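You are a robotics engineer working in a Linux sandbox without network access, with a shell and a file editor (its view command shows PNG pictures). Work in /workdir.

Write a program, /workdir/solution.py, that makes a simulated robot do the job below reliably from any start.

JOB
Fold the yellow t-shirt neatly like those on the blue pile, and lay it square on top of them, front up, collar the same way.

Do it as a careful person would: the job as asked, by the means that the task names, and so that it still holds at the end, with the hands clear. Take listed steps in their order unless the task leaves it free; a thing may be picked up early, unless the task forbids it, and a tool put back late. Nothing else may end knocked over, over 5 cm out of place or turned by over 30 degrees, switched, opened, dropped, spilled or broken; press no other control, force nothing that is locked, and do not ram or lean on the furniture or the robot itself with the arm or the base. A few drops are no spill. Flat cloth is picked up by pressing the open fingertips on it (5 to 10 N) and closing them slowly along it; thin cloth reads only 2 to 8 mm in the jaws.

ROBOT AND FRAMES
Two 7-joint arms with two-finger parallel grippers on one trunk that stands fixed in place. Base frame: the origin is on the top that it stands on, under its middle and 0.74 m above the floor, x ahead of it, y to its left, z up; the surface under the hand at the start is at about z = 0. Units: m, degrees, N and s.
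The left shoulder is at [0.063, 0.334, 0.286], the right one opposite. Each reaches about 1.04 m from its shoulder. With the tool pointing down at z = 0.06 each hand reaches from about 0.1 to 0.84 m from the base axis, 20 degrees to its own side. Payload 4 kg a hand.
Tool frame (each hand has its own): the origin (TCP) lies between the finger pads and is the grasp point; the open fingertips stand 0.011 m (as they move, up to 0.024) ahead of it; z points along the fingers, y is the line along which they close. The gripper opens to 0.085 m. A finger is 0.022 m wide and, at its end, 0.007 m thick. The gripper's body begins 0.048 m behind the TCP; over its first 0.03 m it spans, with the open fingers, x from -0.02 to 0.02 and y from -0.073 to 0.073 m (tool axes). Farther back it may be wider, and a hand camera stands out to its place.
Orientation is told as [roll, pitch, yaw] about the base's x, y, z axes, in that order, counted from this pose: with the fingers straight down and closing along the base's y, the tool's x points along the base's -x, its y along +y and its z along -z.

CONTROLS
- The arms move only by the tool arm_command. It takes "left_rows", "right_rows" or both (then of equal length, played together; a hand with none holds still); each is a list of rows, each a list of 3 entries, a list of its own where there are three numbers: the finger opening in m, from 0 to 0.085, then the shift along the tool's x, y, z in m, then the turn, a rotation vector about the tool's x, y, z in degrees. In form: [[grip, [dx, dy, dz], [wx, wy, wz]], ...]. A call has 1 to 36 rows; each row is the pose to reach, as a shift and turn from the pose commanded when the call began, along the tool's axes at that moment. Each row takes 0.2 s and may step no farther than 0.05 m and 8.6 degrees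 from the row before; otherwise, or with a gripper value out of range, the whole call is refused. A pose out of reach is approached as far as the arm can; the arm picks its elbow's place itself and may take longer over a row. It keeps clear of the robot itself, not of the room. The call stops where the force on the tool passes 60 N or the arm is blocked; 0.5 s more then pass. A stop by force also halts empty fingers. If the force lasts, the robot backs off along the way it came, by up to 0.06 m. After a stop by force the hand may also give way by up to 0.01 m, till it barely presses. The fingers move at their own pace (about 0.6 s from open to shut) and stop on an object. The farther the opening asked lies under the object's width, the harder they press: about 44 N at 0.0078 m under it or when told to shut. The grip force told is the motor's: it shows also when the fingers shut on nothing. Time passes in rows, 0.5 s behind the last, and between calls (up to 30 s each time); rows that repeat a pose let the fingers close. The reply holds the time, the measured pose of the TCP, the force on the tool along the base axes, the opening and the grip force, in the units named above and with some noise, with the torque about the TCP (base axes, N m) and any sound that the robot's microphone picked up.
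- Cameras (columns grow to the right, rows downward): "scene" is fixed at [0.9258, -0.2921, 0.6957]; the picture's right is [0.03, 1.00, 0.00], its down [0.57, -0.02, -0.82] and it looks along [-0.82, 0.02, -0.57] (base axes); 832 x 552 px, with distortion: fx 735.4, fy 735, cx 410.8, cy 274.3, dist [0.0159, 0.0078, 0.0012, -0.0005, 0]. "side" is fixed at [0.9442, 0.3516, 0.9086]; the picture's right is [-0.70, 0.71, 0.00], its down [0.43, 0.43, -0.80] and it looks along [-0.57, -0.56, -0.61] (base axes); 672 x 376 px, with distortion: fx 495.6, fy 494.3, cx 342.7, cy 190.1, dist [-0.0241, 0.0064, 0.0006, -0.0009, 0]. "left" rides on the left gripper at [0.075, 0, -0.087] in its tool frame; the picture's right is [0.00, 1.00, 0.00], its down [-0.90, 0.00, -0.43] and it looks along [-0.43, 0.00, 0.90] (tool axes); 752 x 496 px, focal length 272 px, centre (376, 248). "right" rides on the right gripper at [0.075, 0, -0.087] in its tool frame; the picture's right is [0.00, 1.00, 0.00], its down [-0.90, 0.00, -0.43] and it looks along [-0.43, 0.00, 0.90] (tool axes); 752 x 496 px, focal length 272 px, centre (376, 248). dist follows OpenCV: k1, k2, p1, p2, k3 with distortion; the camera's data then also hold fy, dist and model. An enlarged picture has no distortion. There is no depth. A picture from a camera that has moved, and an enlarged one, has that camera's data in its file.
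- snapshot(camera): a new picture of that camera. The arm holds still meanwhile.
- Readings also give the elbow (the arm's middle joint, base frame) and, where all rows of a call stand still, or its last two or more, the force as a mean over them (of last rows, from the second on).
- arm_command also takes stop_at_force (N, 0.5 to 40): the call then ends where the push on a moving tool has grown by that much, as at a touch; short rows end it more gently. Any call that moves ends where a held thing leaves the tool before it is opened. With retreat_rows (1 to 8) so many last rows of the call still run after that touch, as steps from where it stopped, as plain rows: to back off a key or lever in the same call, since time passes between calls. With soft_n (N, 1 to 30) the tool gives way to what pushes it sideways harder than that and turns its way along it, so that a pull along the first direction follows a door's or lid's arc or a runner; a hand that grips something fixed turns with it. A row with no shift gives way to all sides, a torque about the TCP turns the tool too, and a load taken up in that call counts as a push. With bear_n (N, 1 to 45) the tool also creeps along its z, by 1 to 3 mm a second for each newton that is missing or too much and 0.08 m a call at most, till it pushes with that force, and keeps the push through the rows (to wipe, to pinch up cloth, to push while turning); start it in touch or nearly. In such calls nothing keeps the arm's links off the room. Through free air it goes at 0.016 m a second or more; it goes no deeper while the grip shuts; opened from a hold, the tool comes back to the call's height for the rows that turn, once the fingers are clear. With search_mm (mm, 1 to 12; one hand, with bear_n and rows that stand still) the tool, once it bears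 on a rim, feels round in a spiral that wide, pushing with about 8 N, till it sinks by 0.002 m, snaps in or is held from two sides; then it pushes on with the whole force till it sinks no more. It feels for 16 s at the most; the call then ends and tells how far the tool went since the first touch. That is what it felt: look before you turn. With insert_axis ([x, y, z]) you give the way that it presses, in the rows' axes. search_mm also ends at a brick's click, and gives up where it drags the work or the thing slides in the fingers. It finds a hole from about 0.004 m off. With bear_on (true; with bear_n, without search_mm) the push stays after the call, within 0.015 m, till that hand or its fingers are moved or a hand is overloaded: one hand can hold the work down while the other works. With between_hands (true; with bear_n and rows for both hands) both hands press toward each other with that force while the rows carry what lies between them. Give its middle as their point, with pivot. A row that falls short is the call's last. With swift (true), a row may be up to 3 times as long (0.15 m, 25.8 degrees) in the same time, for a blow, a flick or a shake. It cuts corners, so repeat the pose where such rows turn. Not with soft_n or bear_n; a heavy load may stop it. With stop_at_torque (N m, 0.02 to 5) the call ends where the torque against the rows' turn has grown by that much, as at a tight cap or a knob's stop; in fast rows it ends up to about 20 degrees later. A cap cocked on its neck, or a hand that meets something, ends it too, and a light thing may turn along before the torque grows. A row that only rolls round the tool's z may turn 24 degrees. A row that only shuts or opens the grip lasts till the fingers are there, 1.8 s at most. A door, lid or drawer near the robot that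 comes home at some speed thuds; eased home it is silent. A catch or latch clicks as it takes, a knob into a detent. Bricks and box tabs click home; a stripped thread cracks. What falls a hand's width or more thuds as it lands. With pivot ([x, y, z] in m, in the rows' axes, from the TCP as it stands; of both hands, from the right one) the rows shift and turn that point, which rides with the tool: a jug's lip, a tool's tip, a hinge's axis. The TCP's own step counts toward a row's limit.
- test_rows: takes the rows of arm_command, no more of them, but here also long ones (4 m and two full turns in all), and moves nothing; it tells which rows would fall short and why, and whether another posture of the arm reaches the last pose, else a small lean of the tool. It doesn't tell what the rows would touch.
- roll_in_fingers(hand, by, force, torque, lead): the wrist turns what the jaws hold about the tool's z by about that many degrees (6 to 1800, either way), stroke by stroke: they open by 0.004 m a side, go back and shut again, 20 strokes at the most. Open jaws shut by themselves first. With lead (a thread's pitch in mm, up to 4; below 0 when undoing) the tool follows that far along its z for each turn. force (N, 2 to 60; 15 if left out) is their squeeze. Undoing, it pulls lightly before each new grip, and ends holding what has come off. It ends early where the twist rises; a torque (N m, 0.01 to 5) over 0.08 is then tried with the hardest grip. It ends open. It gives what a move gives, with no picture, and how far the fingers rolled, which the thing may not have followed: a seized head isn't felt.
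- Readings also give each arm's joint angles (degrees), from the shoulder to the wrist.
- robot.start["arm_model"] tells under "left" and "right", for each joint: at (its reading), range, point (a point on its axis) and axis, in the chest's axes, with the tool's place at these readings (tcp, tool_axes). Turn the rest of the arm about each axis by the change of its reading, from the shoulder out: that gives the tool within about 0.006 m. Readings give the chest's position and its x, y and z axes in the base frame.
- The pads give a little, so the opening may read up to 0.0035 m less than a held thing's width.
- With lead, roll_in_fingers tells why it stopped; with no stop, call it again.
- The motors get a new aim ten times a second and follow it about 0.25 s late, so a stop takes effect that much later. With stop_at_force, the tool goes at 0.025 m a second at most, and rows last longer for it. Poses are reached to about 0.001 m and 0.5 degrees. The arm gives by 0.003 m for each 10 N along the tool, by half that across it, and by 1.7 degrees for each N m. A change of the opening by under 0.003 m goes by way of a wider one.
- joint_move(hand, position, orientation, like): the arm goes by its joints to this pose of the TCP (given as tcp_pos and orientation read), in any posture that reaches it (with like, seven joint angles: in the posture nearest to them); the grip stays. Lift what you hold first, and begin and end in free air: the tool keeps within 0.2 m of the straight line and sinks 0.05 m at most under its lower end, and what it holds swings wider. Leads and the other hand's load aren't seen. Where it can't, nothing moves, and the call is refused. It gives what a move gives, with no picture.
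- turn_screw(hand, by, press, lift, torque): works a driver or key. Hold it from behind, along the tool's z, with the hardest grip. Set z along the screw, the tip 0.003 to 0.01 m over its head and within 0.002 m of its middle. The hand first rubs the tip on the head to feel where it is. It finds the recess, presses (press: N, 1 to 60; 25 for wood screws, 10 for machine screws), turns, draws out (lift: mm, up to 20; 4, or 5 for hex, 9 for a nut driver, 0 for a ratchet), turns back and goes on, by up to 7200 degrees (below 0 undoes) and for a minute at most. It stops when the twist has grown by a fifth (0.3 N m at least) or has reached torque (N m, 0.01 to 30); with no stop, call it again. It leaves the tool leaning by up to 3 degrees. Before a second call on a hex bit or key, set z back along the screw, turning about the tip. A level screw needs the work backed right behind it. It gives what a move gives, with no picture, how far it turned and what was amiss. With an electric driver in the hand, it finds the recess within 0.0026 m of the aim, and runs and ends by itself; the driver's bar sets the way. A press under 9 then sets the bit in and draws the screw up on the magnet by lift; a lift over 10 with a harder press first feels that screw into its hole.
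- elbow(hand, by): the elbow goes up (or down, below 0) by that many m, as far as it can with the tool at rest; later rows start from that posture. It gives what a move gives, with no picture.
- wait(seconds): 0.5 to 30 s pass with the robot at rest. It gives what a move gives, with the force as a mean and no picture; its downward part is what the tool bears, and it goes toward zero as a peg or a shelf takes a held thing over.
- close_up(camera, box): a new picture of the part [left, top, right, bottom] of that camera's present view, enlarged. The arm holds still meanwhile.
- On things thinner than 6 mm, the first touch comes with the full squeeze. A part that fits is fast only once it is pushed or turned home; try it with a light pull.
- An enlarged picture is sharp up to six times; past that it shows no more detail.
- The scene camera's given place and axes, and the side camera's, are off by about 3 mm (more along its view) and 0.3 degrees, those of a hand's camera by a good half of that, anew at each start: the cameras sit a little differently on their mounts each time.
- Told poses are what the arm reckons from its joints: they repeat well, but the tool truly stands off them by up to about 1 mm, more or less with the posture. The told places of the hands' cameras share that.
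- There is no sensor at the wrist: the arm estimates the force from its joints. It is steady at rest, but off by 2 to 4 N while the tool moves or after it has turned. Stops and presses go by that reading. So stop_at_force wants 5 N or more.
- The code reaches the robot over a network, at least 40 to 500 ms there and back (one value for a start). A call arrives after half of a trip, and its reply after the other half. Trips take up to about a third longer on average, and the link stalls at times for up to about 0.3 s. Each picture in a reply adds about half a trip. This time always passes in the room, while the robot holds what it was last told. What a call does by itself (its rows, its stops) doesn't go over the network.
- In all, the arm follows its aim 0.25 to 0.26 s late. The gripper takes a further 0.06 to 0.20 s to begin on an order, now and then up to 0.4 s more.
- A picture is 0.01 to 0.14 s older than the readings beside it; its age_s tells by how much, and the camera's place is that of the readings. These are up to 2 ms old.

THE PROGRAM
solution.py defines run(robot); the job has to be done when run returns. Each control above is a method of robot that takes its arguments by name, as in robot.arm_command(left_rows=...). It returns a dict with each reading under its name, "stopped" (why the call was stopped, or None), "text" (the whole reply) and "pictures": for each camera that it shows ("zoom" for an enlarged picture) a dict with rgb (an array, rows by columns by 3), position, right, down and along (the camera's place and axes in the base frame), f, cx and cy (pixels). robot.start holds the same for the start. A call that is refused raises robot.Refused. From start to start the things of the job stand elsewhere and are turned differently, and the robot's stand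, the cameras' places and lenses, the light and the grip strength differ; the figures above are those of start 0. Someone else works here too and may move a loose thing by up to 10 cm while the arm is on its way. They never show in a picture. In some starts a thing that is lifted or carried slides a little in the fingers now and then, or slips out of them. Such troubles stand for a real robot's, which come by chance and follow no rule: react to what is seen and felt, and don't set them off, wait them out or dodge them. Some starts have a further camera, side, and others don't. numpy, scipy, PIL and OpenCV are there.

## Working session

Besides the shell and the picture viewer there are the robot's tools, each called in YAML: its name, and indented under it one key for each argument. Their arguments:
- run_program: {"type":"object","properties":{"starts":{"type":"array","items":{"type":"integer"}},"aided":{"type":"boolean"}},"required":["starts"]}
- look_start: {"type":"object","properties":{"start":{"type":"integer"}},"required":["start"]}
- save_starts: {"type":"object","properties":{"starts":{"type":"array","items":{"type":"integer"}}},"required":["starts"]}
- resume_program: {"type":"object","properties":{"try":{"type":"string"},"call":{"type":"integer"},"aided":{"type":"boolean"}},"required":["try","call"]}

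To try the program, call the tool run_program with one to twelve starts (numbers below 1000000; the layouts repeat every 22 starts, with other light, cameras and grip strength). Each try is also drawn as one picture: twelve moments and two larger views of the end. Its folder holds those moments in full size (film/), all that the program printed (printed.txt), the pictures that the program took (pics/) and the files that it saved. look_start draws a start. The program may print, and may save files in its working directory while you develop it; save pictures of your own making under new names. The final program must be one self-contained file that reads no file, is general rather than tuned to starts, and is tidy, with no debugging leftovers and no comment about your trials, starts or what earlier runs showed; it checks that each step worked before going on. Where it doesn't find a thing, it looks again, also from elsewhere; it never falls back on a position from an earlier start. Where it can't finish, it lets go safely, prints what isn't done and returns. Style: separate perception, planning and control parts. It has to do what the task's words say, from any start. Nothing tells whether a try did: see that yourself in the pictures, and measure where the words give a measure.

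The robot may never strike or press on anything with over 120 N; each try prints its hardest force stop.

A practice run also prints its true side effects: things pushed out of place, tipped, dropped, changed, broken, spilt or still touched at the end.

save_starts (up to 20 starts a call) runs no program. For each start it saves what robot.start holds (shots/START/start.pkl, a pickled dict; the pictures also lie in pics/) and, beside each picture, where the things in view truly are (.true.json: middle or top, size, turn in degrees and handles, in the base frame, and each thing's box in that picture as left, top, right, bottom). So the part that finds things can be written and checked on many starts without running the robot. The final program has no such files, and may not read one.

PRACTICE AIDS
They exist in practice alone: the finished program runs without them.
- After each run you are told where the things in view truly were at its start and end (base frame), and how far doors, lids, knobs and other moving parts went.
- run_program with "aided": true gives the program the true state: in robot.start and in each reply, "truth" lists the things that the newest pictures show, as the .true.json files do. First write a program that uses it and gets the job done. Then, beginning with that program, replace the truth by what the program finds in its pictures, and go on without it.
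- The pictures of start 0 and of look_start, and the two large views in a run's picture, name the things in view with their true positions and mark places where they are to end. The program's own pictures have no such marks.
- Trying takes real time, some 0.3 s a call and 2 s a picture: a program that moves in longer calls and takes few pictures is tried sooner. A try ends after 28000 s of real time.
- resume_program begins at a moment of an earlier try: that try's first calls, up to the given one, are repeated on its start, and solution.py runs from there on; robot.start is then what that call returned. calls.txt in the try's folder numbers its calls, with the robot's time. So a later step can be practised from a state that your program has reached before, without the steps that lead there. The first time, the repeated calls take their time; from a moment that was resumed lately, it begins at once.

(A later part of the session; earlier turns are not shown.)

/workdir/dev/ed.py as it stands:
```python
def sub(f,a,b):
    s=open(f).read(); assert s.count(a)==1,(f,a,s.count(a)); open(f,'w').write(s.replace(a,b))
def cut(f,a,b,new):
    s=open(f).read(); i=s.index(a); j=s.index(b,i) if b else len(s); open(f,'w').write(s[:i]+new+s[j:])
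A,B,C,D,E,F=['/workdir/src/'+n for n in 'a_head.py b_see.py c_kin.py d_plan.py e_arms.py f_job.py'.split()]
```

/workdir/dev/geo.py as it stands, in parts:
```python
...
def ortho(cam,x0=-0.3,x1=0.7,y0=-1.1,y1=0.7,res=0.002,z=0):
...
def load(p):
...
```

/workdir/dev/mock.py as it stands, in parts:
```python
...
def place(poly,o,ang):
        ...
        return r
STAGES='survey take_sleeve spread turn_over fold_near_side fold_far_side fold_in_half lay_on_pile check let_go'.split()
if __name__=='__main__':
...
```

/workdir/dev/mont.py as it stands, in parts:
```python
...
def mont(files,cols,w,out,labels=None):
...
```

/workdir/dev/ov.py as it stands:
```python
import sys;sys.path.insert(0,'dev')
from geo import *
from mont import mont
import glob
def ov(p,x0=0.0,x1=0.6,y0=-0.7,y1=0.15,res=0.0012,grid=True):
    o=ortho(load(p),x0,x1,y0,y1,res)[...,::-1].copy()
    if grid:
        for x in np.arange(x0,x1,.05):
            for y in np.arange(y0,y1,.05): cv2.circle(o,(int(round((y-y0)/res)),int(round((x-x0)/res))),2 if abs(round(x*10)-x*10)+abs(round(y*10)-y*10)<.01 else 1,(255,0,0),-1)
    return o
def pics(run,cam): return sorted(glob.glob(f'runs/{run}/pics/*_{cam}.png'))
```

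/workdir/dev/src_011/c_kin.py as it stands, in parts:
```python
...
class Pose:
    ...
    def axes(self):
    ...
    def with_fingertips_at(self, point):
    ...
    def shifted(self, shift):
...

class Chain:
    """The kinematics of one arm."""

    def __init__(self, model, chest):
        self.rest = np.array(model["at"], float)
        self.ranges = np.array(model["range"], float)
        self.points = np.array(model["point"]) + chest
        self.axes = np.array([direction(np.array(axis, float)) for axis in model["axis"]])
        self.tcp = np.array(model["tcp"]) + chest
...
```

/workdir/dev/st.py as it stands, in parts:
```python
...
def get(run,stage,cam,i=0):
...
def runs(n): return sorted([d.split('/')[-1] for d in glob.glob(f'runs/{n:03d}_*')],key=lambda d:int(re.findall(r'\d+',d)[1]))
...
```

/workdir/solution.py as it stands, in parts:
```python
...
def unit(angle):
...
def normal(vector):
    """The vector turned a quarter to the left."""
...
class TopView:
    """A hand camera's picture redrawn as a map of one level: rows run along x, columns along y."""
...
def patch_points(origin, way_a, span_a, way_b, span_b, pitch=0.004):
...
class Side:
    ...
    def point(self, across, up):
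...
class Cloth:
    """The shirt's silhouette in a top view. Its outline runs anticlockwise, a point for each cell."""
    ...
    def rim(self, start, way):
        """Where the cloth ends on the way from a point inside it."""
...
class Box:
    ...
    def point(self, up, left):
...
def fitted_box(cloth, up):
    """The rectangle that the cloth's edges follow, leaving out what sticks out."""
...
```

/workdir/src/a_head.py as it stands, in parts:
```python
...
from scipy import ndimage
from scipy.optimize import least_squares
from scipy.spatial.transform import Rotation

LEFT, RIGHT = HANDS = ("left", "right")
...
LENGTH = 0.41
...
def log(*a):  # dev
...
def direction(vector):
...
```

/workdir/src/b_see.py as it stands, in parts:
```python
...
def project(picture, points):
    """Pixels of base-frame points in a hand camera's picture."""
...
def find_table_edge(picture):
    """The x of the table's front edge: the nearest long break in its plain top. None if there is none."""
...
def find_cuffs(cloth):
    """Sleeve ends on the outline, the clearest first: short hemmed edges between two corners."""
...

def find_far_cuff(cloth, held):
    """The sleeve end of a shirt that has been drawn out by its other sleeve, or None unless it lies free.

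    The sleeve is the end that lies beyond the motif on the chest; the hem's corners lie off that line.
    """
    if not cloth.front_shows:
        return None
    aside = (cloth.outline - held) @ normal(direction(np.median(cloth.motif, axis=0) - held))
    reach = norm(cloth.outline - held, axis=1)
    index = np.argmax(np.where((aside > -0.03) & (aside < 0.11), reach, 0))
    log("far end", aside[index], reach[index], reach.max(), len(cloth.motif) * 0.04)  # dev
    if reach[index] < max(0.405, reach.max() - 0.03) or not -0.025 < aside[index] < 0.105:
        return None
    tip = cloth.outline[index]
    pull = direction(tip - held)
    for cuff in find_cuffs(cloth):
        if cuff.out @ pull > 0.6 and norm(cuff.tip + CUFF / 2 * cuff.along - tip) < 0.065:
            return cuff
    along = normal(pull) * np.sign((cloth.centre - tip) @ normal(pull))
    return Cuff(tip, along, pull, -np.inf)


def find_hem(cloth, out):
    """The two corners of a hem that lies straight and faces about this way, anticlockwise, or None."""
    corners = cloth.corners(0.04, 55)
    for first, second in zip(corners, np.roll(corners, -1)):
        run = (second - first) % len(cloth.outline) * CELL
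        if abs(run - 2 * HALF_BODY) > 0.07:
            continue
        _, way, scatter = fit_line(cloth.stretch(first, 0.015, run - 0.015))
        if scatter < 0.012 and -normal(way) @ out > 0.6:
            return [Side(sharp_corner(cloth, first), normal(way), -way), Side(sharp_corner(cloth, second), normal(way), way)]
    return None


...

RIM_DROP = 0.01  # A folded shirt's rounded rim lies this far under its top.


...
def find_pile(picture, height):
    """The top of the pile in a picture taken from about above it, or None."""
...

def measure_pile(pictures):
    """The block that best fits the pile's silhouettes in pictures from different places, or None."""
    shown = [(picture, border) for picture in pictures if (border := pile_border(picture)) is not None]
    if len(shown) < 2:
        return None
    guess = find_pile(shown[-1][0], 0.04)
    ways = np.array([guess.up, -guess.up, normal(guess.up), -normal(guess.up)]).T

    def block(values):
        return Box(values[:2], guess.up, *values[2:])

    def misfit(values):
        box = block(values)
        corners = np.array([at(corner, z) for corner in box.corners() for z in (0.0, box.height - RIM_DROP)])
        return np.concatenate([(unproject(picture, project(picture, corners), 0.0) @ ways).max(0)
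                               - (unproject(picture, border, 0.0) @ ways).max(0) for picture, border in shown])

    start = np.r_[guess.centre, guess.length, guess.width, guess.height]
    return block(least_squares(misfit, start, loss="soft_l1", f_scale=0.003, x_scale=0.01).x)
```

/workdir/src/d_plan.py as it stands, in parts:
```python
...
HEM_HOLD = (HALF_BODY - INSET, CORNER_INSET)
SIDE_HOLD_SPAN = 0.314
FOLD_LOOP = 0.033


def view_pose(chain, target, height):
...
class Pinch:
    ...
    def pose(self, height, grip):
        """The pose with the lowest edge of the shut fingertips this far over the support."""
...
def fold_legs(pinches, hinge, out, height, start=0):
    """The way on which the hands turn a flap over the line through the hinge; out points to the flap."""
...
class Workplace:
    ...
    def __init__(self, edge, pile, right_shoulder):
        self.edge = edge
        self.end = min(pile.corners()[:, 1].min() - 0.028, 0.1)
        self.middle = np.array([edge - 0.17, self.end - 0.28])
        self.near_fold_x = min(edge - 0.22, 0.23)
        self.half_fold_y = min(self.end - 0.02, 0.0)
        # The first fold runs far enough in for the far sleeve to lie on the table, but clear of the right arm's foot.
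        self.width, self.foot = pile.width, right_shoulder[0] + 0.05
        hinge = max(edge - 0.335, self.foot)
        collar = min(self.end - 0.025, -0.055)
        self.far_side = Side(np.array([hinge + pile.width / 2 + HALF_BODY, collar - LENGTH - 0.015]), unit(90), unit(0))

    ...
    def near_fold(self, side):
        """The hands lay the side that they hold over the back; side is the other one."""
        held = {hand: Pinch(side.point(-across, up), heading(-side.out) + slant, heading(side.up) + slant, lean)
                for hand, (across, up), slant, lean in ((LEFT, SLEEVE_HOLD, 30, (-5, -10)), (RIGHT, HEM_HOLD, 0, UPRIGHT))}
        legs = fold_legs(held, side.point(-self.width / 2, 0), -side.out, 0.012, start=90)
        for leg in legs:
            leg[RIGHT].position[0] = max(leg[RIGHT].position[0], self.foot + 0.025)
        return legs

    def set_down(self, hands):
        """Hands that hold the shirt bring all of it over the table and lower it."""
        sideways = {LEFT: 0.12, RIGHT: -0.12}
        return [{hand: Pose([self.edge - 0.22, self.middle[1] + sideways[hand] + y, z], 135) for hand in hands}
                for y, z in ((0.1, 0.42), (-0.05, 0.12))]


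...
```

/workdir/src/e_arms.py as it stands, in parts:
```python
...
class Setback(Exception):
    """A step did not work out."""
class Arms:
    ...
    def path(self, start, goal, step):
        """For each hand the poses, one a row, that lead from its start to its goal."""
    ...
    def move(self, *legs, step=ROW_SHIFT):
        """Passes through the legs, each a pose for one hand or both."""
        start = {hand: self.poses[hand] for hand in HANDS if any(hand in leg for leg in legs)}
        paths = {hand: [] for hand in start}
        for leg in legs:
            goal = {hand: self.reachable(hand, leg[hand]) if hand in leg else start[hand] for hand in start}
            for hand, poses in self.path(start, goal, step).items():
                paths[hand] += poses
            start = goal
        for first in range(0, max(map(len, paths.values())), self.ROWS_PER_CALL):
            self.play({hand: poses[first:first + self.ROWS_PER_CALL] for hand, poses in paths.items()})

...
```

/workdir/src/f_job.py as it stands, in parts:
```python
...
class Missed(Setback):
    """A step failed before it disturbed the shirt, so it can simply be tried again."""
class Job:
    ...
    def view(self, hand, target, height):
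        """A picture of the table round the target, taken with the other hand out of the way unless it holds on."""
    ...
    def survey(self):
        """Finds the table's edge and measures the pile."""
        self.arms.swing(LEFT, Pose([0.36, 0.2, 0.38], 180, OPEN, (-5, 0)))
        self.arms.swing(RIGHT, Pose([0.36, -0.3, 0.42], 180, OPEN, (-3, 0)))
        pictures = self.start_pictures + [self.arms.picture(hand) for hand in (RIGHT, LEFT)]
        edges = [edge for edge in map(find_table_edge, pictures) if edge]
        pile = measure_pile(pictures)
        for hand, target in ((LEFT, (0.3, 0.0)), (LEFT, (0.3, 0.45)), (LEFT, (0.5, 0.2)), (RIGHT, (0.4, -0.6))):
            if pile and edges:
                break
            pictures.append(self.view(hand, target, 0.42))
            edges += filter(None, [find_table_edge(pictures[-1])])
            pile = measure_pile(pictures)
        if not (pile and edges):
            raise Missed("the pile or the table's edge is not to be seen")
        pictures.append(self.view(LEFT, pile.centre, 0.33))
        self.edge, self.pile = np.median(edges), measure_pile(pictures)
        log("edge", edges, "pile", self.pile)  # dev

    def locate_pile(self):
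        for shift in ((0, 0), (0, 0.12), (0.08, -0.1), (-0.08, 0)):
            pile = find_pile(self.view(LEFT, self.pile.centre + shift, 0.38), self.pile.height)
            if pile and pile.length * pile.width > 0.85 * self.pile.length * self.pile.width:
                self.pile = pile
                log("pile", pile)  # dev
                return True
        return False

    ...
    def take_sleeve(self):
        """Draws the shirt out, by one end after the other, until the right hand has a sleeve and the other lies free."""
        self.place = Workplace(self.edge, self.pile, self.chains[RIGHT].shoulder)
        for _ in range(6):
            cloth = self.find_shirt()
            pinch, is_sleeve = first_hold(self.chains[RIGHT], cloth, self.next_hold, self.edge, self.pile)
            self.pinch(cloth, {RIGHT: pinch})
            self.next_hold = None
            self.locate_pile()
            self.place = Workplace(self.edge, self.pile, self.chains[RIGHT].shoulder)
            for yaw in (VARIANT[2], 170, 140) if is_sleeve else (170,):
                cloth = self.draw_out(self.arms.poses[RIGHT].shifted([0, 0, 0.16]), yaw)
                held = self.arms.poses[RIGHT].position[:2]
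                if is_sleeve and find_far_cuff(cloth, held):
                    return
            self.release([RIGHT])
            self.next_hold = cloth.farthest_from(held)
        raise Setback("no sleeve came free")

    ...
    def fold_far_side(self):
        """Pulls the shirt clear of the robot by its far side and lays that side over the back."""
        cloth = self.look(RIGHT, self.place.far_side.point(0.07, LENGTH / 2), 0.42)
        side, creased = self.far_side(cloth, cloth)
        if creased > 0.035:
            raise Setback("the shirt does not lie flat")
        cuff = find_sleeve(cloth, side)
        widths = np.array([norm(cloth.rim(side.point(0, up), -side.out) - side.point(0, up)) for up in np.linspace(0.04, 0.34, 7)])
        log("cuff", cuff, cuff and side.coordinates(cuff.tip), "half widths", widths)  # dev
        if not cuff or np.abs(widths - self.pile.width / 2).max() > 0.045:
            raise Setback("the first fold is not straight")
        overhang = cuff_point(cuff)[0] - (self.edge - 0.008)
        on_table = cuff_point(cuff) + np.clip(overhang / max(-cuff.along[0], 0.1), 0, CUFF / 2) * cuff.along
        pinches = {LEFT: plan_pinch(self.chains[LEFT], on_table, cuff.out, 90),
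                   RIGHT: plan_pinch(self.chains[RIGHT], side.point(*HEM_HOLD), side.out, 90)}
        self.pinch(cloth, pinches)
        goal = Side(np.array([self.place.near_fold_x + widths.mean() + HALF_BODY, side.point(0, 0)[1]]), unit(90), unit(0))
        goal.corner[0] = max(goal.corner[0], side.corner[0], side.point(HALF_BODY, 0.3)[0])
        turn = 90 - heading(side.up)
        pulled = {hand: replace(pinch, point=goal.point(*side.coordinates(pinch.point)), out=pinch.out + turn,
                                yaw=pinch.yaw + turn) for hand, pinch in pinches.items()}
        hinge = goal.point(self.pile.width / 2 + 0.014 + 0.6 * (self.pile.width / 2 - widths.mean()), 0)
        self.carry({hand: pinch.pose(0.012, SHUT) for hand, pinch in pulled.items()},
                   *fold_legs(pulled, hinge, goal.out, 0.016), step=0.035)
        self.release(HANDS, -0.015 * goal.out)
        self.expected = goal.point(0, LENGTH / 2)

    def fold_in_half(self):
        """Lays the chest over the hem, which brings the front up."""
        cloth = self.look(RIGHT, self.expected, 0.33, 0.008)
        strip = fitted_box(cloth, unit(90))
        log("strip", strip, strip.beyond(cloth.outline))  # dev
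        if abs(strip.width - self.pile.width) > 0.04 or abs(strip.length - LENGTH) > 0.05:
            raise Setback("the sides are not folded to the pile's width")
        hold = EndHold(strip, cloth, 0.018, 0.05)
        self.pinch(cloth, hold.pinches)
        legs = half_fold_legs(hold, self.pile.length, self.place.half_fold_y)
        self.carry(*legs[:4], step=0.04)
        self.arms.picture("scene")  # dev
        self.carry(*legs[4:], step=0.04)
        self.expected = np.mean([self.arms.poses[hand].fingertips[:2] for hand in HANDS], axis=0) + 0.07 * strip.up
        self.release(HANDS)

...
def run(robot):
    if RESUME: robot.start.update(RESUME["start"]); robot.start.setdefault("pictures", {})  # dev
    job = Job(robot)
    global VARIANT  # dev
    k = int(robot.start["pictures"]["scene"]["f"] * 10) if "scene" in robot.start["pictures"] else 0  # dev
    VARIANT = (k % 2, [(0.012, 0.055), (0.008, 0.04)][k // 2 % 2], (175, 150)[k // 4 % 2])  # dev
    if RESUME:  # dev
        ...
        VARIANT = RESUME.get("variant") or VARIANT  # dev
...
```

View /workdir/dev/m.png

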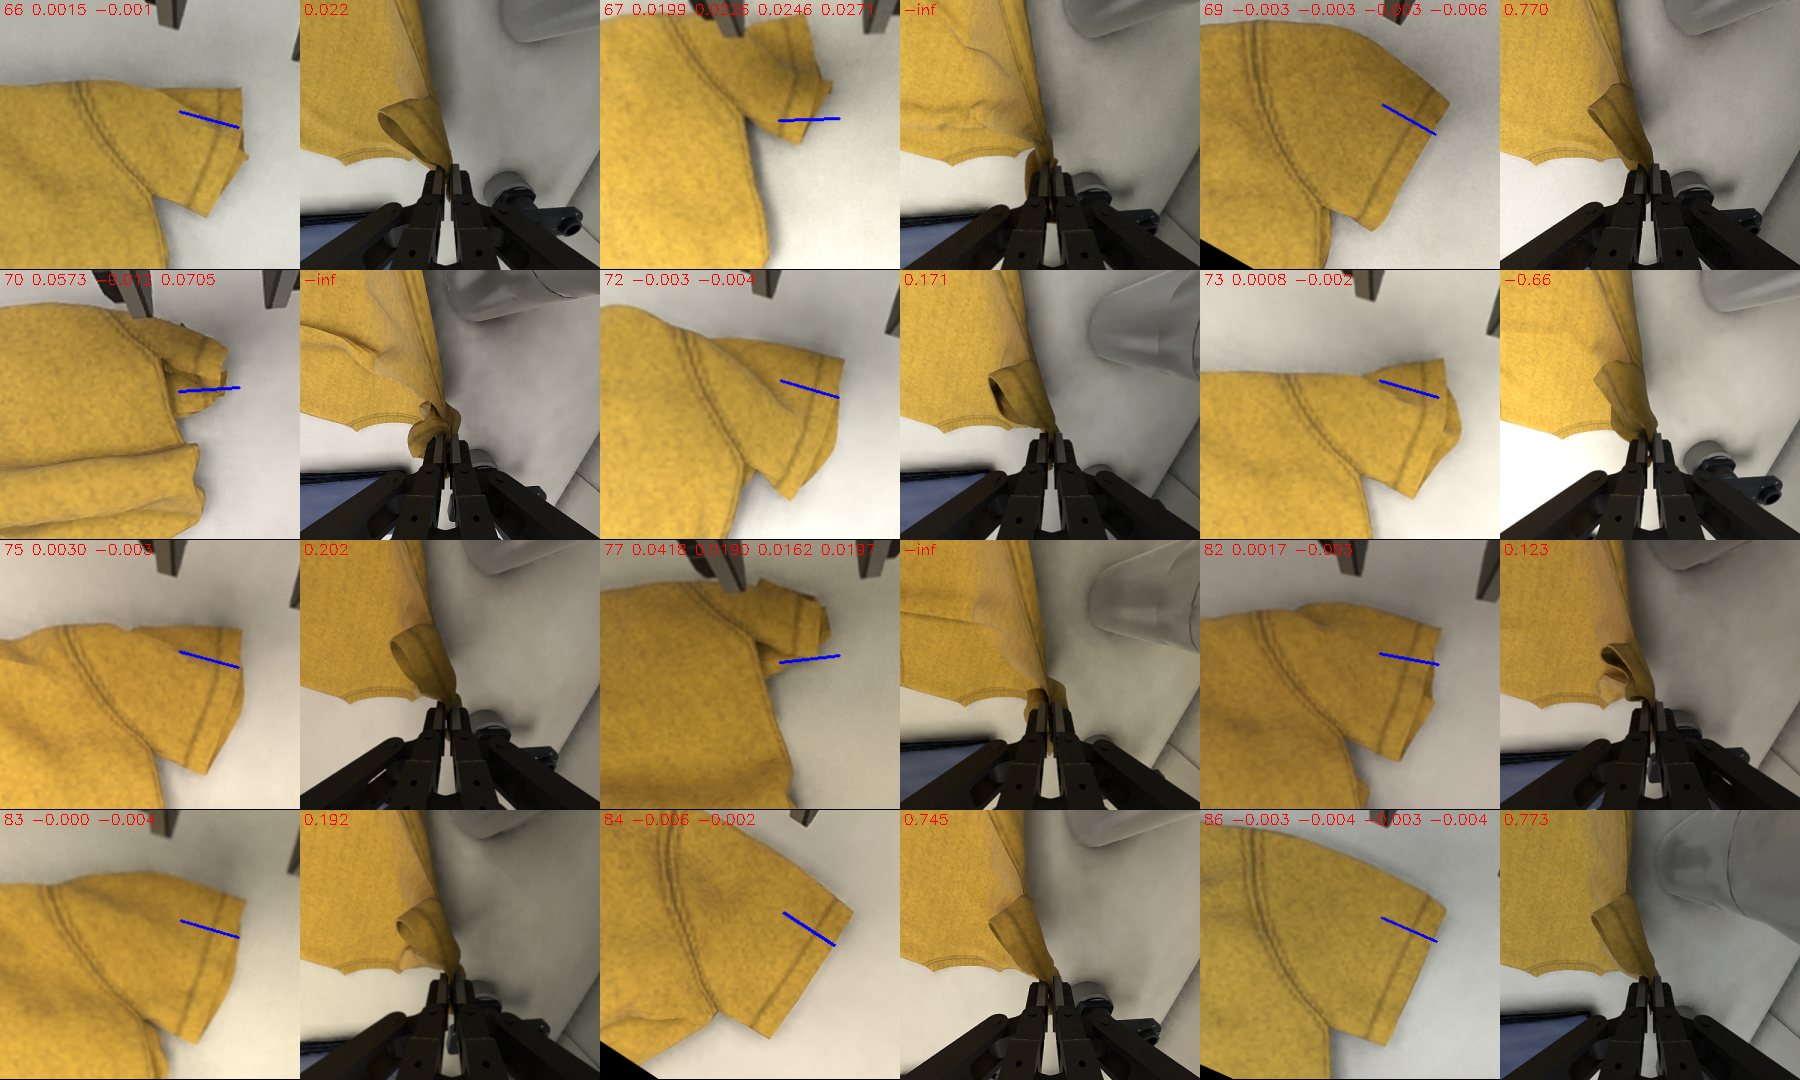

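```bash
cd /workdir; grep truth runs/010_start49/log.txt | tail -1; grep -h "half widths" runs/012*/log.txt | sed 's/.*score=//' | python3 -c "
import sys,re
for l in sys.stdin: print('  ',re.sub(r'(\d\.\d{3})\d+',r'\1',l.rstrip()))"; python3 - <<'E'
import sys; sys.path.insert(0,'dev')
from st import *
ims=[];lab=[]
def crop(f,P,r):
    c=load(f); u=project(c,np.array(P)); d=(np.array(P)-c['position'])@c['along']; k=c['f']*r/d
    M=np.array([[150/k,0,150-u[0]*150/k],[0,150/k,150-u[1]*150/k]]); return cv2.warpAffine(c['rgb'][...,::-1],M,(300,300))
for r in runs(12):
    if int(r[9:]) not in (66,73,82,84,86): continue
    L=open(f'runs/{r}/log.txt').read()
    c=eval(re.search(r'bundle Box\(centre=array\((.*?)\)',L)[1]); s=eval(re.findall(r'STATE (.*)',L)[-1]); p=s['pile'][0]
    ims+=[ov(get(r,'fold_in_half','right',0),c[0]-.15,c[0]+.15,c[1]-.2,c[1]+.1,.001,False),crop(get(r,'fold_in_half','scene'),[*c,.08],.17),ortho(load(get(r,'lay_on_pile','right',0)),c[0]-.15,c[0]+.15,c[1]-.15,c[1]+.15,.001,.012)[...,::-1].copy(),crop(get(r,'lay_on_pile','scene',0),[*c,.02],.15),crop(get(r,'lay_on_pile','scene',1),[c[0],c[1]+.1,.16],.17),crop(get(r,'check','scene',0),[*p,.04],.15)]
    lab+=[r[9:]]*6
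mont(ims,6,300,'dev/m.png',lab)
E
```

```text
    truth {'centre': [0.334, 0.221, 0.048], 'corners': [[0.205, 0.321, 0.026], [0.233, 0.115, 0.025], [0.459, 0.14, 0.056], [0.436, 0.324, 0.056]], 'top_z': 0.076, 'own_corners': [[0.313, 0.202, 0.052], [0.335, 0.254, 0.047], [0.221, 0.254, 0.01], [0.238, 0.167, 0.043]], 'lies_open': 0.35, 'neck': [0.227, 0.205, 0.012]}
   0.373) (0.244, 0.328) half widths [0.084 0.084 0.082 0.081 0.082 0.082 0.087]
   0.310) (0.259, 0.311) half widths [0.076 0.07  0.067 0.06  0.06  0.075 0.093]
   0.315) (0.246, 0.332) half widths [0.086 0.087 0.088 0.089 0.091 0.092 0.095]
   0.663) (0.246, 0.327) half widths [0.084 0.083 0.083 0.083 0.08  0.073 0.083]
   -0.042) (0.245, 0.327) half widths [0.083 0.083 0.08  0.074 0.079 0.076 0.084]
   0.430) (0.245, 0.327) half widths [0.086 0.086 0.086 0.084 0.08  0.082 0.086]
   -0.130) (0.261, 0.324) half widths [0.068 0.067 0.06  0.059 0.05  0.075 0.086]
   -0.003) (0.239, 0.321) half widths [0.086 0.085 0.081 0.08  0.079 0.08  0.084]
   0.417) (0.244, 0.325) half widths [0.08  0.078 0.08  0.078 0.078 0.082 0.084]
   0.127) (0.244, 0.326) half widths [0.083 0.085 0.085 0.084 0.086 0.085 0.087]
   0.335) (0.245, 0.327) half widths [0.09  0.094 0.093 0.091 0.091 0.094 0.092]
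```

View /workdir/dev/m.png

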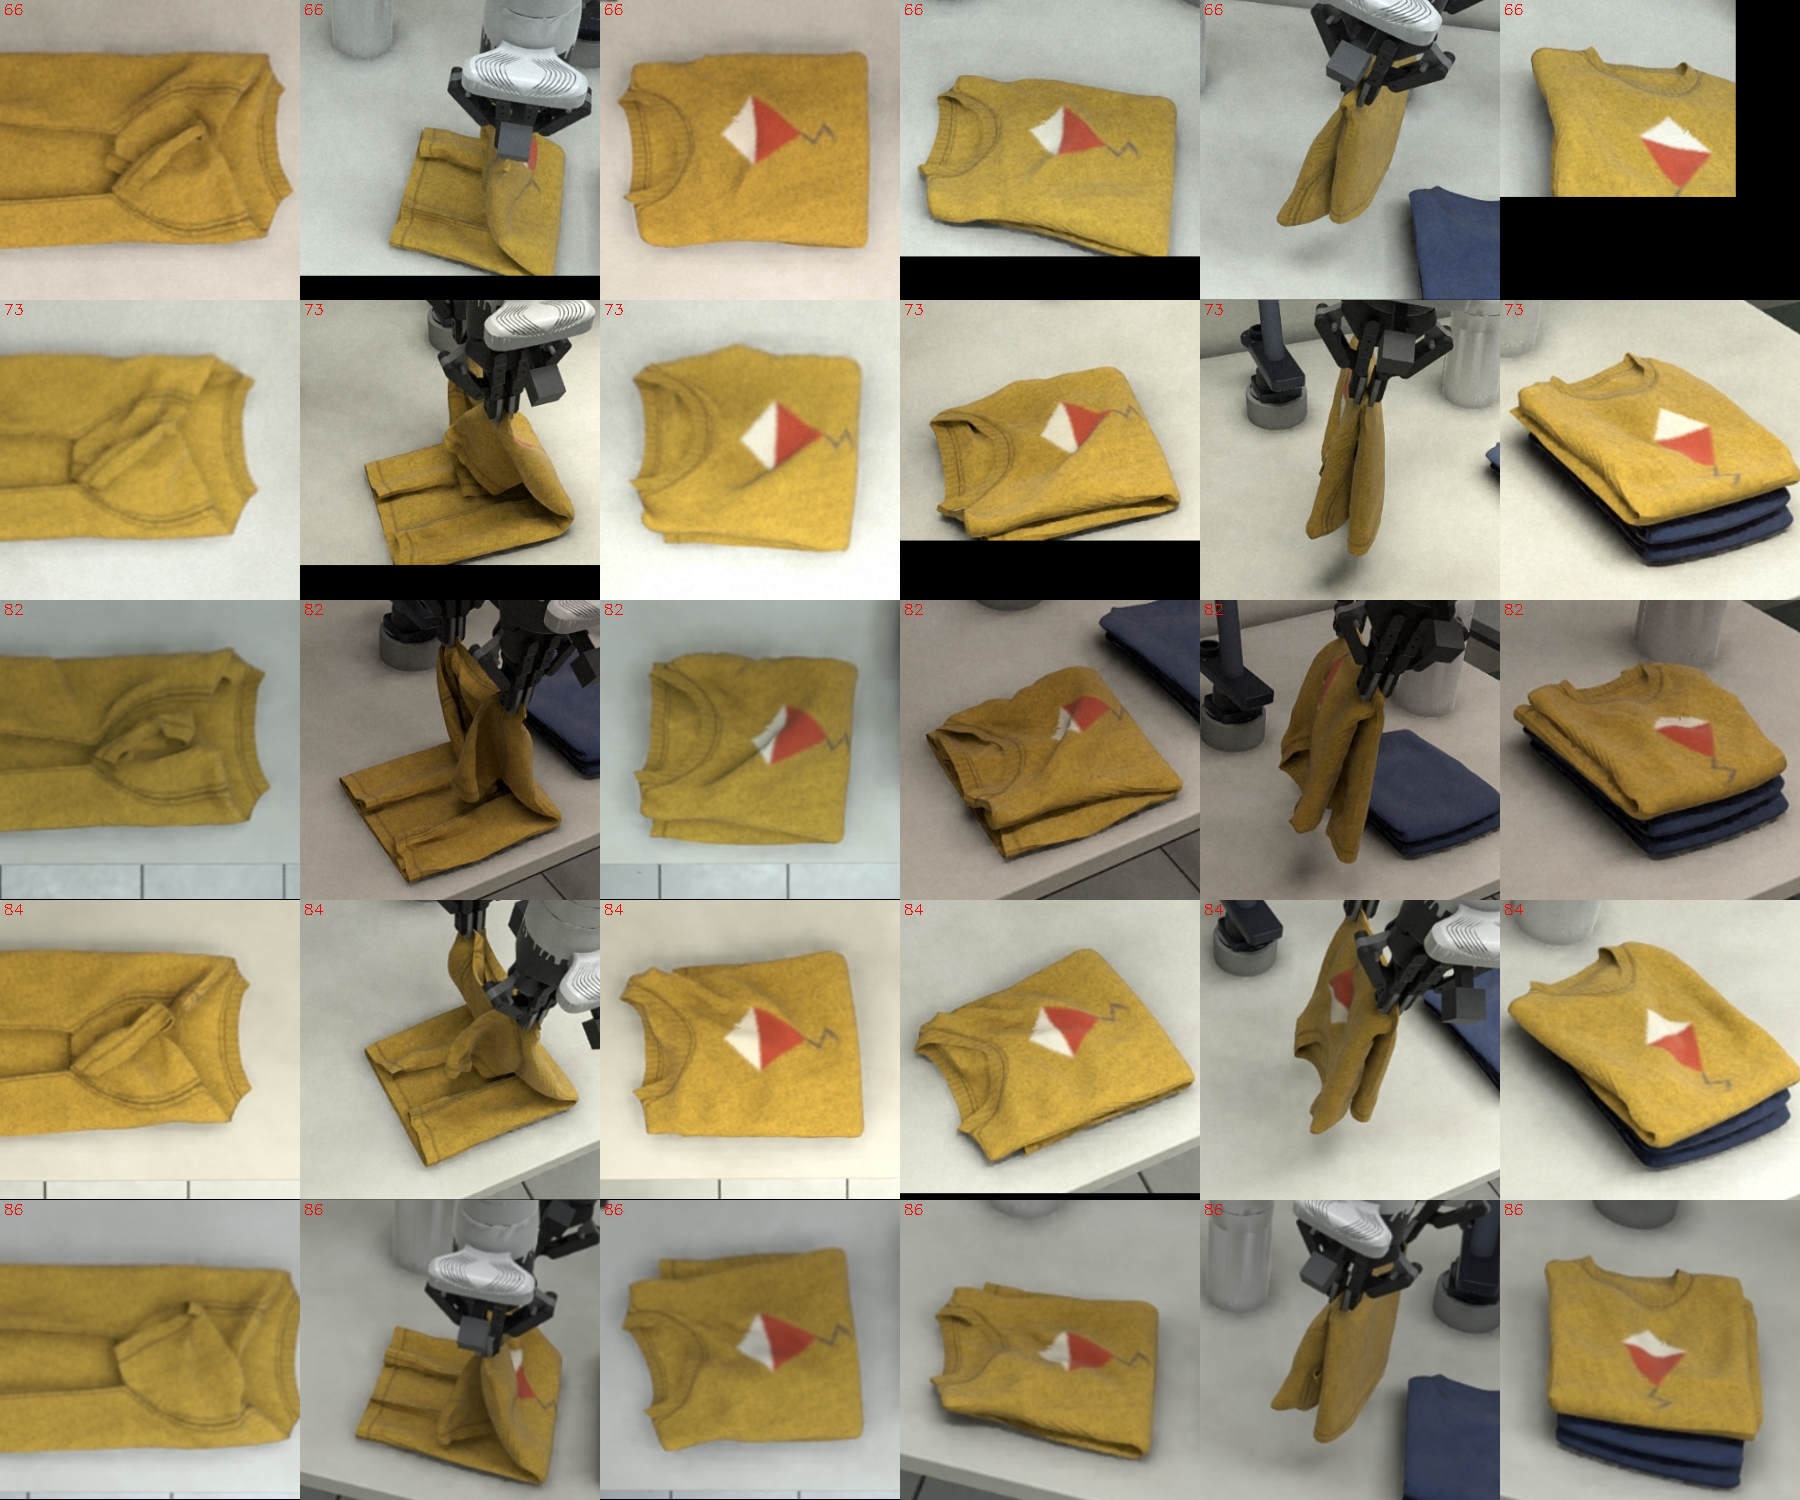

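```bash
cd /workdir; python3 - <<'E'
import sys,json,glob; sys.path.insert(0,'dev')
from st import *
import solution as S
print([t for t in json.load(open(glob.glob('shots/0/**/*scene.true.json',recursive=True)[0])) if 'blue' in str(t)][:1])
for r in runs(12):
    L=open(f'runs/{r}/log.txt').read()
    P=re.findall(r'pile Box\(centre=array\((.*?)\), up=array\((.*?)\), length=(.{5}).*?width=(.{5}).*?height=(.{5})',L)
    f=get(r,'fold_in_half','right',0); w=''
    if f:
        s=eval(re.findall(r'STATE (.*)',L)[-1]); c=S.Cloth(S.TopView(load(f),.006),s['edge']); b=S.fitted_box(c,S.unit(90))
        w=[np.array([c.rim(b.point(u,0),k*S.normal(b.up))[0] for u in(-.19,-.1,0,.1,.17)]) for k in(1,-1)]; w=(w[0],w[1]-w[0])
    print(r[9:],[p[2:4] for p in P],P[0][4],P[-1][:2],*w)
E
grep -A16 "^strip" runs/012_start67/log.txt | cut -c1-330;  grep -A16 "^strip" runs/012_start83/log.txt | cut -c1-200 | tail -14
```

```text
[]
66 [('0.229', '0.192'), ('0.230', '0.192'), ('0.231', '0.192')] 0.033 ('[0.343, 0.128]', '[-1.   , -0.023]') [0.239 0.236 0.237 0.236 0.237] [0.185 0.191 0.189 0.187 0.184]
67 [('0.222', '0.185'), ('0.223', '0.183')] 0.047 ('[0.292, 0.126]', '[-0.999, -0.037]') [0.329 0.248 0.255 0.236 0.233] [0.083 0.163 0.157 0.173 0.175]
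69 [('0.226', '0.185'), ('0.228', '0.188'), ('0.228', '0.188')] 0.044 ('[0.294, 0.279]', '[-0.999, -0.042]') [0.253 0.246 0.243 0.238 0.235] [0.175 0.183 0.183 0.183 0.183]
70 [('0.229', '0.186'), ('0.229', '0.190')] 0.037 ('[0.243, 0.077]', '[-1.  , -0.02]')
72 [('0.226', '0.187'), ('0.225', '0.189'), ('0.227', '0.188')] 0.040 ('[0.344, 0.025]', '[-1.  , -0.02]') [0.236 0.235 0.237 0.24  0.239] [0.185 0.191 0.185 0.179 0.175]
73 [('0.223', '0.181'), ('0.223', '0.186'), ('0.224', '0.185')] 0.043 ('[0.346, 0.326]', '[-1.  , -0.03]') [0.246 0.24  0.236 0.24  0.239] [0.173 0.181 0.184 0.179 0.179]
75 [('0.223', '0.182'), ('0.225', '0.186'), ('0.225', '0.186')] 0.042 ('[0.296, 0.278]', '[-1.   , -0.021]') [0.25  0.24  0.239 0.238 0.24 ] [0.173 0.18  0.181 0.179 0.175]
77 [('0.226', '0.188'), ('0.225', '0.188'), ('0.226', '0.188')] 0.039 ('[0.346, 0.028]', '[-0.999, -0.041]') [0.337 0.245 0.247 0.225 0.228] [0.08  0.183 0.168 0.188 0.177]
82 [('0.219', '0.178'), ('0.220', '0.182'), ('0.219', '0.183')] 0.051 ('[0.249, 0.124]', '[-1.   , -0.024]') [0.208 0.209 0.212 0.211 0.209] [0.177 0.181 0.171 0.169 0.171]
83 [('0.219', '0.173'), ('0.220', '0.181'), ('0.221', '0.181')] 0.051 ('[0.251, 0.175]', '[-1.  , -0.02]') [0.216 0.218 0.216 0.211 0.21 ] [0.163 0.163 0.167 0.171 0.161]
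84 [('0.225', '0.183'), ('0.226', '0.187'), ('0.226', '0.187')] 0.045 ('[0.293, 0.275]', '[-1.   , -0.021]') [0.254 0.246 0.241 0.245 0.246] [0.173 0.179 0.183 0.173 0.167]
86 [('0.227', '0.189'), ('0.227', '0.189'), ('0.227', '0.189')] 0.041 ('[0.291, 0.027]', '[-1.   , -0.017]') [0.243 0.241 0.242 0.243 0.247] [0.179 0.187 0.183 0.181 0.173]
strip Box(centre=array([ 0.328, -0.28 ]), up=array([-0.023,  1.   ]), length=0.3862042943033082, width=0.16314745432221178, height=0.0) [0.011 0.009 0.023 0.002]
pinch {'left': Pinch(point=array([ 0.262, -0.27 ]), out=91.33541559466123, yaw=181.33541559466124, lean=array([ 9.231, -9.788]), level=0.0015, opening=0.05), 'right': Pinch(point=array([ 0.39, -0.1 ]), out=91.33541559466123, yaw=181.33541559466124, lean=array([ -8.765, -10.207]), level=0.0015, opening=0.05)}
[work/fold_in_half/pinch rows 9] t=115.1 wall=2012 STOP=stopped in row 7 (right hand): the force on the tool passed its limit at 60 N (the readings are from after the stop) (hand on the other arm); the commanded pose is now the measured one
    l [ 0.305 -0.1    0.217] yaw 181 [  9. -10.] F [-10.9, 1.9, 4.1] gap 0.0577 0.0 q [ 50  26 -17  91  12  57 -72] err 0.1956
    r [ 0.365 -0.175  0.218] yaw 181 [ -9. -10.] F [-1.9, 4.0, 1.8] gap 0.0617 0.1 q [ -9  24 -52 104  20  70 -49] err 0.1219
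    NOTE ['stops so far: 1, the hardest at 60 N', 'stopped in row 7 (right hand): the force on the tool passed its limit at 60 N (the readings are from after the stop) (hand on the other arm); the commanded pose is now the measured one']
Setback in fold_in_half: a move ended early (stopped in row 7 (right hand): the force on the tool passed its limit at 60 N (the readings are from after the stop) (hand on the other arm); the commanded pose is now the measured one).
    l [ 0.228 -0.093  0.129] yaw 181 [  9. -10.] F [-3.8, -1.8, -5.4] gap 0.0505 0.0 q [ 68  26  -4 113  15  30 -85] err 0.0014
    r [ 0.363 -0.102  0.127] yaw 181 [ -9. -10.] F [4.6, 1.3, 2.9] gap 0.0505 0.2 q [ 19  36 -30 101  20  63 -56] err 0.0004
PIC fold_in_half right
    changed 0.0176 seen 1.0
[work/fold_in_half/pinch rows 6] t=105.5 wall=1385
    l [ 0.228 -0.093  0.028] yaw 181 [  9. -10.] F [-2.1, -0.7, -2.1] gap 0.0027 32.5 q [ 74  38   3 118  18  12 -90] err 0.0006
    r [ 0.364 -0.102  0.029] yaw 181 [ -9. -10.] F [3.9, 0.4, 4.6] gap 0.0041 33.3 q [ 22  46 -25 105  26  50 -61] err 0.0017
[work/fold_in_half/carry rows 13] t=109.1 wall=1475
    l [ 0.225 -0.064  0.191] yaw 181 [ 9. -2.] F [-1.5, -1.6, -4.1] gap 0.0027 33.0 q [ 61  21 -16 105  18  51 -87] err 0.0006
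    r [ 0.365 -0.073  0.192] yaw 181 [-9. -0.] F [3.7, -0.2, 0.9] gap 0.0041 32.9 q [ 12  29 -35  98  11  65 -49] err 0.0004
PIC fold_in_half scene
[work/fold_in_half/carry rows 6] t=111.2 wall=1526
    l [ 0.227 -0.161  0.052] yaw 181 [  9. -18.] F [-2.5, -1.1, -3.7] gap 0.0027 32.8 q [  71   38   -3  112   28   11 -100] err 0.0002
    r [ 0.367 -0.177  0.053] yaw 181 [-9. -0.] F [5.0, 2.2, 1.0] gap 0.0041 33.0 q [  4  38 -28 116  20  40 -43] err 0.0004
```

```bash
cd /workdir; cat shots/0/pics/*scene.true.json | tr -d ' \n' | cut -c1-1500; echo; cat > /tmp/h.py <<'E'
import sys,json,glob,time; sys.path.insert(0,'dev')
from st import *
import solution as S
from scipy import ndimage
def height(pics,c):
    pts=S.patch_points(np.array(c),S.unit(0),(-.07,.07),S.unit(90),(-.06,.06),.001)
    zs=np.arange(0.0,.1,.001); sc=[]
    G=[np.log(np.float32(p['rgb']).sum(2)+10) for p in pics]
    for z in zs:
        P=np.dstack([pts,np.full(pts.shape[:2],z)])
        a,b=[cv2.remap(g,np.float32(S.project(p,P)),None,cv2.INTER_LINEAR) for g,p in zip(G,pics)]
        a,b=[cv2.GaussianBlur(x,(0,0),1.2)-cv2.GaussianBlur(x,(0,0),4) for x in (a,b)]
        sc.append(np.corrcoef(a.ravel(),b.ravel())[0,1])
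    return zs[np.argmax(sc)],max(sc),np.median(sc)
for r in runs(12)+runs(11):
    L=open(f'runs/{r}/log.txt').read(); s=eval(re.findall(r'STATE (.*)',L)[-1])
    p=[load(get(r,'survey','left',i)) for i in (0,-1)]; q=load(get(r,'survey','right',0))
    print(r,np.round(np.linalg.norm((p[0]['position']-p[1]['position'])[:2]),3),np.round(height(p,s['pile'][0]),3),np.round(height([q,p[1]],s['pile'][0]),3))
E
python3 /tmp/h.py
```

```text
{"time_s":0.0,"things":[{"name":"yellowt-shirt","centre":[0.286,-0.252,0.035],"corners":[[0.198,-0.325,0.001],[0.35,-0.347,0.002],[0.365,-0.208,0.002],[0.208,-0.166,0.011]],"top_z":0.117,"own_corners":[[0.33,-0.236,0.003],[0.288,-0.239,0.001],[0.225,-0.192,0.001],[0.328,-0.347,0.001]],"lies_open":0.21,"neck":[0.237,-0.278,0.007],"box":[345,361,506,510]},{"name":"foldedbluet-shirt","centre":[0.339,0.125,0.031],"size":[0.189,0.229,0.021],"yaw":91.0,"tilt":0,"foot_top_z":[0.021,0.042],"box":[658,381,835,533]},{"name":"foldedbluet-shirt","centre":[0.34,0.133,0.01],"size":[0.189,0.229,0.021],"yaw":89.0,"tilt":0,"foot_top_z":[-0.002,0.022],"box":[663,408,835,550]}]}

012_start66 0.072 [0.033 0.686 0.238] [0.023 0.452 0.005]
012_start67 0.093 [0.037 0.526 0.078] [ 0.038  0.382 -0.002]
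012_start69 0.085 [0.037 0.477 0.171] [0.02  0.096 0.005]
012_start70 0.162 [0.032 0.88  0.008] [ 0.03   0.581 -0.   ]
012_start72 0.17 [0.035 0.867 0.007] [0.036 0.659 0.005]
012_start73 0.127 [ 0.033  0.867 -0.006] [0.037 0.099 0.004]
012_start75 0.084 [0.033 0.809 0.358] [0.017 0.052 0.009]
012_start77 0.17 [0.033 0.565 0.007] [0.034 0.597 0.011]
012_start82 0.128 [0.034 0.787 0.033] [ 0.099  0.227 -0.003]
012_start83 0.072 [0.04  0.513 0.284] [0.036 0.311 0.002]
012_start84 0.079 [0.035 0.92  0.332] [0.018 0.108 0.013]
012_start86 0.18 [ 0.035  0.66  -0.015] [0.038 0.586 0.011]
011_start47 0.081 [0.031 0.88  0.356] [0.094 0.068 0.004]
011_start52 0.127 [0.03  0.357 0.014] [ 0.062  0.067 -0.002]
011_start53 0.079 [0.03  0.789 0.44 ] [0.001 0.05  0.003]
011_start54 0.06 [0.035 0.827 0.433] [0.034 0.56  0.002]
011_start55 0.171 [ 0.033  0.71  -0.006] [0.031 0.627 0.014]
011_start56 0.119 [0.034 0.836 0.035] [0.036 0.735 0.011]
011_start57 0.132 [0.033 0.778 0.004] [0.034 0.637 0.006]
011_start58 0.032 [0.038 0.758 0.592] [0.035 0.482 0.015]
011_start59 0.09 [0.031 0.633 0.085] [0.097 0.313 0.005]
011_start60 0.129 [0.038 0.417 0.023] [ 0.035  0.386 -0.007]
011_start63 0.071 [0.032 0.613 0.224] [0.038 0.404 0.007]
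011_start64 0.179 [ 0.032  0.775 -0.002] [0.032 0.475 0.014]
```

```bash
cd /workdir; cp -r src dev/src_012; cat > /tmp/e3.py <<'E'
import sys; sys.path.insert(0,'/workdir/dev')
from ed import *
sub(A,"from scipy.optimize import least_squares\n","")
cut(B,"def find_far_cuff","def find_hem",'''def find_far_cuff(cloth, held):
    """The left sleeve's end when the shirt has been drawn out by the right one, or None unless it lies free and flat.

    That sleeve is the end beyond the motif on the chest; the hem's corners lie off that line.
    """
    if not cloth.front_shows:
        return None
    pull = direction(np.median(cloth.motif, axis=0) - held)
    for cuff in find_cuffs(cloth):
        reach, aside = (cuff.tip - held) @ pull, (cuff.tip - held) @ normal(pull)
        log("far end", aside, reach, cuff.out @ pull, cuff.along @ normal(pull), cuff.score, len(cloth.motif) * 0.04)  # dev
        if (cuff.score > -0.2 and reach > 0.39 and -0.02 < aside < 0.15
                and cuff.out @ pull > 0.6 and cuff.along @ normal(pull) < 0):
            return cuff
    return None


''')
sub(B,'''RIM_DROP = 0.01  # A folded shirt's rounded rim lies this far under its top.
''','''FACE_DROP, RIM_DROP = 0.007, 0.014  # How far a folded shirt's chest and its rounded rim lie under its top.
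''')
cut(B,"def measure_pile",None,'''def surface_level(pictures, centre):
    """The level at which the weave round this point looks alike in two pictures from different places."""
    patch = patch_points(centre, unit(0), (-0.07, 0.07), unit(90), (-0.06, 0.06), 0.001)
    shades = [np.log(np.float32(picture["rgb"]).sum(2) + 10) for picture in pictures]

    def likeness(level):
        points = np.dstack([patch, np.full(patch.shape[:2], level)])
        views = [cv2.remap(shade, np.float32(project(picture, points)), None, cv2.INTER_LINEAR)
                 for shade, picture in zip(shades, pictures)]
        weaves = [(cv2.GaussianBlur(view, (0, 0), 1.2) - cv2.GaussianBlur(view, (0, 0), 4)).ravel() for view in views]
        return np.corrcoef(*weaves)[0, 1]

    return max(np.arange(0.01, 0.12, 0.001), key=likeness)
''')
sub(D,"FOLD_LOOP = 0.033\n","FOLD_LOOP = 0.033\nSPRING_BACK = 0.016  # The side folds open by this much while the folded shirt is carried.\n")
sub(D,"SIDE_HOLD_SPAN = 0.314\n","")
sub(D,"self.width, self.foot = pile.width,","self.width, self.foot = pile.width - SPRING_BACK,")
cut(D,"        legs = fold_legs(held, side.point(-self.width","    def set_down",'''        legs = fold_legs(held, side.point(-self.width / 2 - 0.009, 0), -side.out, 0.012, start=55)
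        for leg in legs:
            tips = leg[LEFT].fingertips
            inwards = np.interp(tips[0] - self.foot, (-0.07, 0.03), (-35, -5))
            leg[LEFT] = replace(leg[LEFT], lean=(inwards, -10)).with_fingertips_at(tips)
            leg[RIGHT].position[0] = max(leg[RIGHT].position[0], self.foot + 0.025)
        legs[0][RIGHT] = legs[1][RIGHT].shifted([0, 0, 0.01])
        return legs

''')
sub(C,'''class Chain:''','''def hand_clearance(poses):
    """The gap between the two hands, each taken as balls round its fingers, body, camera and wrist."""
    balls = np.array([[0, 0, 0, 0.02], [0, -0.045, -0.07, 0.022], [0, 0.045, -0.07, 0.022], [0.075, 0, -0.095, 0.025],
                      [0.055, 0, -0.2, 0.03], *([0, 0, z, 0.042] for z in np.arange(-0.1, -0.33, -0.03))])
    left, right = (pose.position + balls[:, :3] @ pose.axes.T for pose in poses)
    return (norm(left[:, None] - right, axis=2) - balls[:, 3:] - balls[:, 3]).min()


class Chain:''')
sub(E,'''        for first in range(0, max(map(len, paths.values())), self.ROWS_PER_CALL):
''','''        count = max(map(len, paths.values()))
        gaps = [hand_clearance(pair) for pair in zip(*(paths.get(hand, [self.poses[hand]] * count) for hand in HANDS))]
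        if min(gaps) < 0.04: log("    clearance", min(gaps))  # dev
        if min(gaps) < min(0.01, hand_clearance(self.poses.values()) - 0.002):
            raise Setback("the hands would meet")
        for first in range(0, count, self.ROWS_PER_CALL):
''')
cut(F,"        pictures = self.start_pictures +","    def locate_pile",'''        edges, pile = [], None
        for picture in self.look_round():
            edges += filter(None, [find_table_edge(picture)])
            pile = find_pile(picture, 0.04) or pile
            if pile and len(edges) > 2:
                break
        if not (pile and edges):
            raise Missed("the pile or the table's edge is not to be seen")
        pair = [self.view(LEFT, pile.centre + (0, y), 0.3) for y in (-0.08, 0.08)]
        pile = find_pile(pair[0], pile.height) or pile
        height = surface_level(pair, pile.centre) + FACE_DROP
        self.edge, self.pile = np.median(edges), find_pile(pair[1], height) or replace(pile, height=height)
        log("edge", edges, "pile", self.pile)  # dev

    def look_round(self):
        yield from self.start_pictures
        yield from map(self.arms.picture, HANDS)
        for hand, target in ((LEFT, (0.3, 0.0)), (LEFT, (0.3, 0.45)), (LEFT, (0.5, 0.2)), (RIGHT, (0.4, -0.6))):
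            yield self.view(hand, target, 0.42)

''')
sub(F,'''            for yaw in (VARIANT[2], 170, 140) if is_sleeve else (170,):
''','''            for n, yaw in enumerate([*np.random.default_rng().permutation([175, 160, 145, 130]), 150, 165, 140] if is_sleeve else (170,)):
                log("DRAW", yaw)  # dev
''')
sub(F,"                if is_sleeve and find_far_cuff(cloth, held):","                if is_sleeve and find_far_cuff(cloth, held) and n > 1:")
sub(F,"np.abs(widths - self.pile.width / 2).max() > 0.045","np.abs(widths - self.place.width / 2).max() > 0.022")
sub(F,"hinge = goal.point(self.pile.width / 2 + 0.014 + 0.6 * (self.pile.width / 2 - widths.mean()), 0)","hinge = goal.point(self.place.width / 2 + 0.017 + 0.7 * (self.place.width / 2 - widths.mean()), 0)")
sub(F,"abs(strip.width - self.pile.width) > 0.04 or abs(strip.length - LENGTH) > 0.05:","abs(strip.width - self.place.width) > 0.02 or abs(strip.length - LENGTH) > 0.025:")
sub(F,'''    k = int(robot.start["pictures"]["scene"]["f"] * 10) if "scene" in robot.start["pictures"] else 0  # dev''','''    k = int(np.random.default_rng().integers(8))  # dev''')
sub('/workdir/dev/mock.py',"STAGES='survey","S.surface_level=lambda *a:0.035\nSTAGES='survey")
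sub('/workdir/dev/mock.py',"STAGES='survey","S.stitch_contrast=lambda *a:0.08\nSTAGES='survey")
E
python3 /tmp/e3.py; python3 build.py; python3 dev/mock.py 0 4 17 20 2>&1 | cut -c1-250; grep clearance log.txt | sort | head -5
```

```text
1246 lines
Done: the shirt lies folded on the pile.
0 t=147 {('fold_in_half', 'arms'): 0.025, ('lay_on_pile', 'arms'): 0.025}
Done: the shirt lies folded on the pile.
4 t=148 {('fold_in_half', 'arms'): 0.024, ('lay_on_pile', 'arms'): 0.02, ('lay_on_pile', 'pole'): 0.027}
Setback in take_sleeve: no sleeve came free.
17 t=219 {}
  20 fold_in_half IK left row 3 [ 0.25 -0.3   0.16] [ 71.  36.   0. 101. -36.   6. -36.] 0.000
Done: the shirt lies folded on the pile.
20 t=147 {('fold_near_side', 'arms'): 0.019, ('fold_in_half', 'arms'): 0.028, ('lay_on_pile', 'arms'): 0.023}
    clearance 0.0199
    clearance 0.024
    clearance 0.0241
    clearance 0.0242
    clearance 0.0255
```

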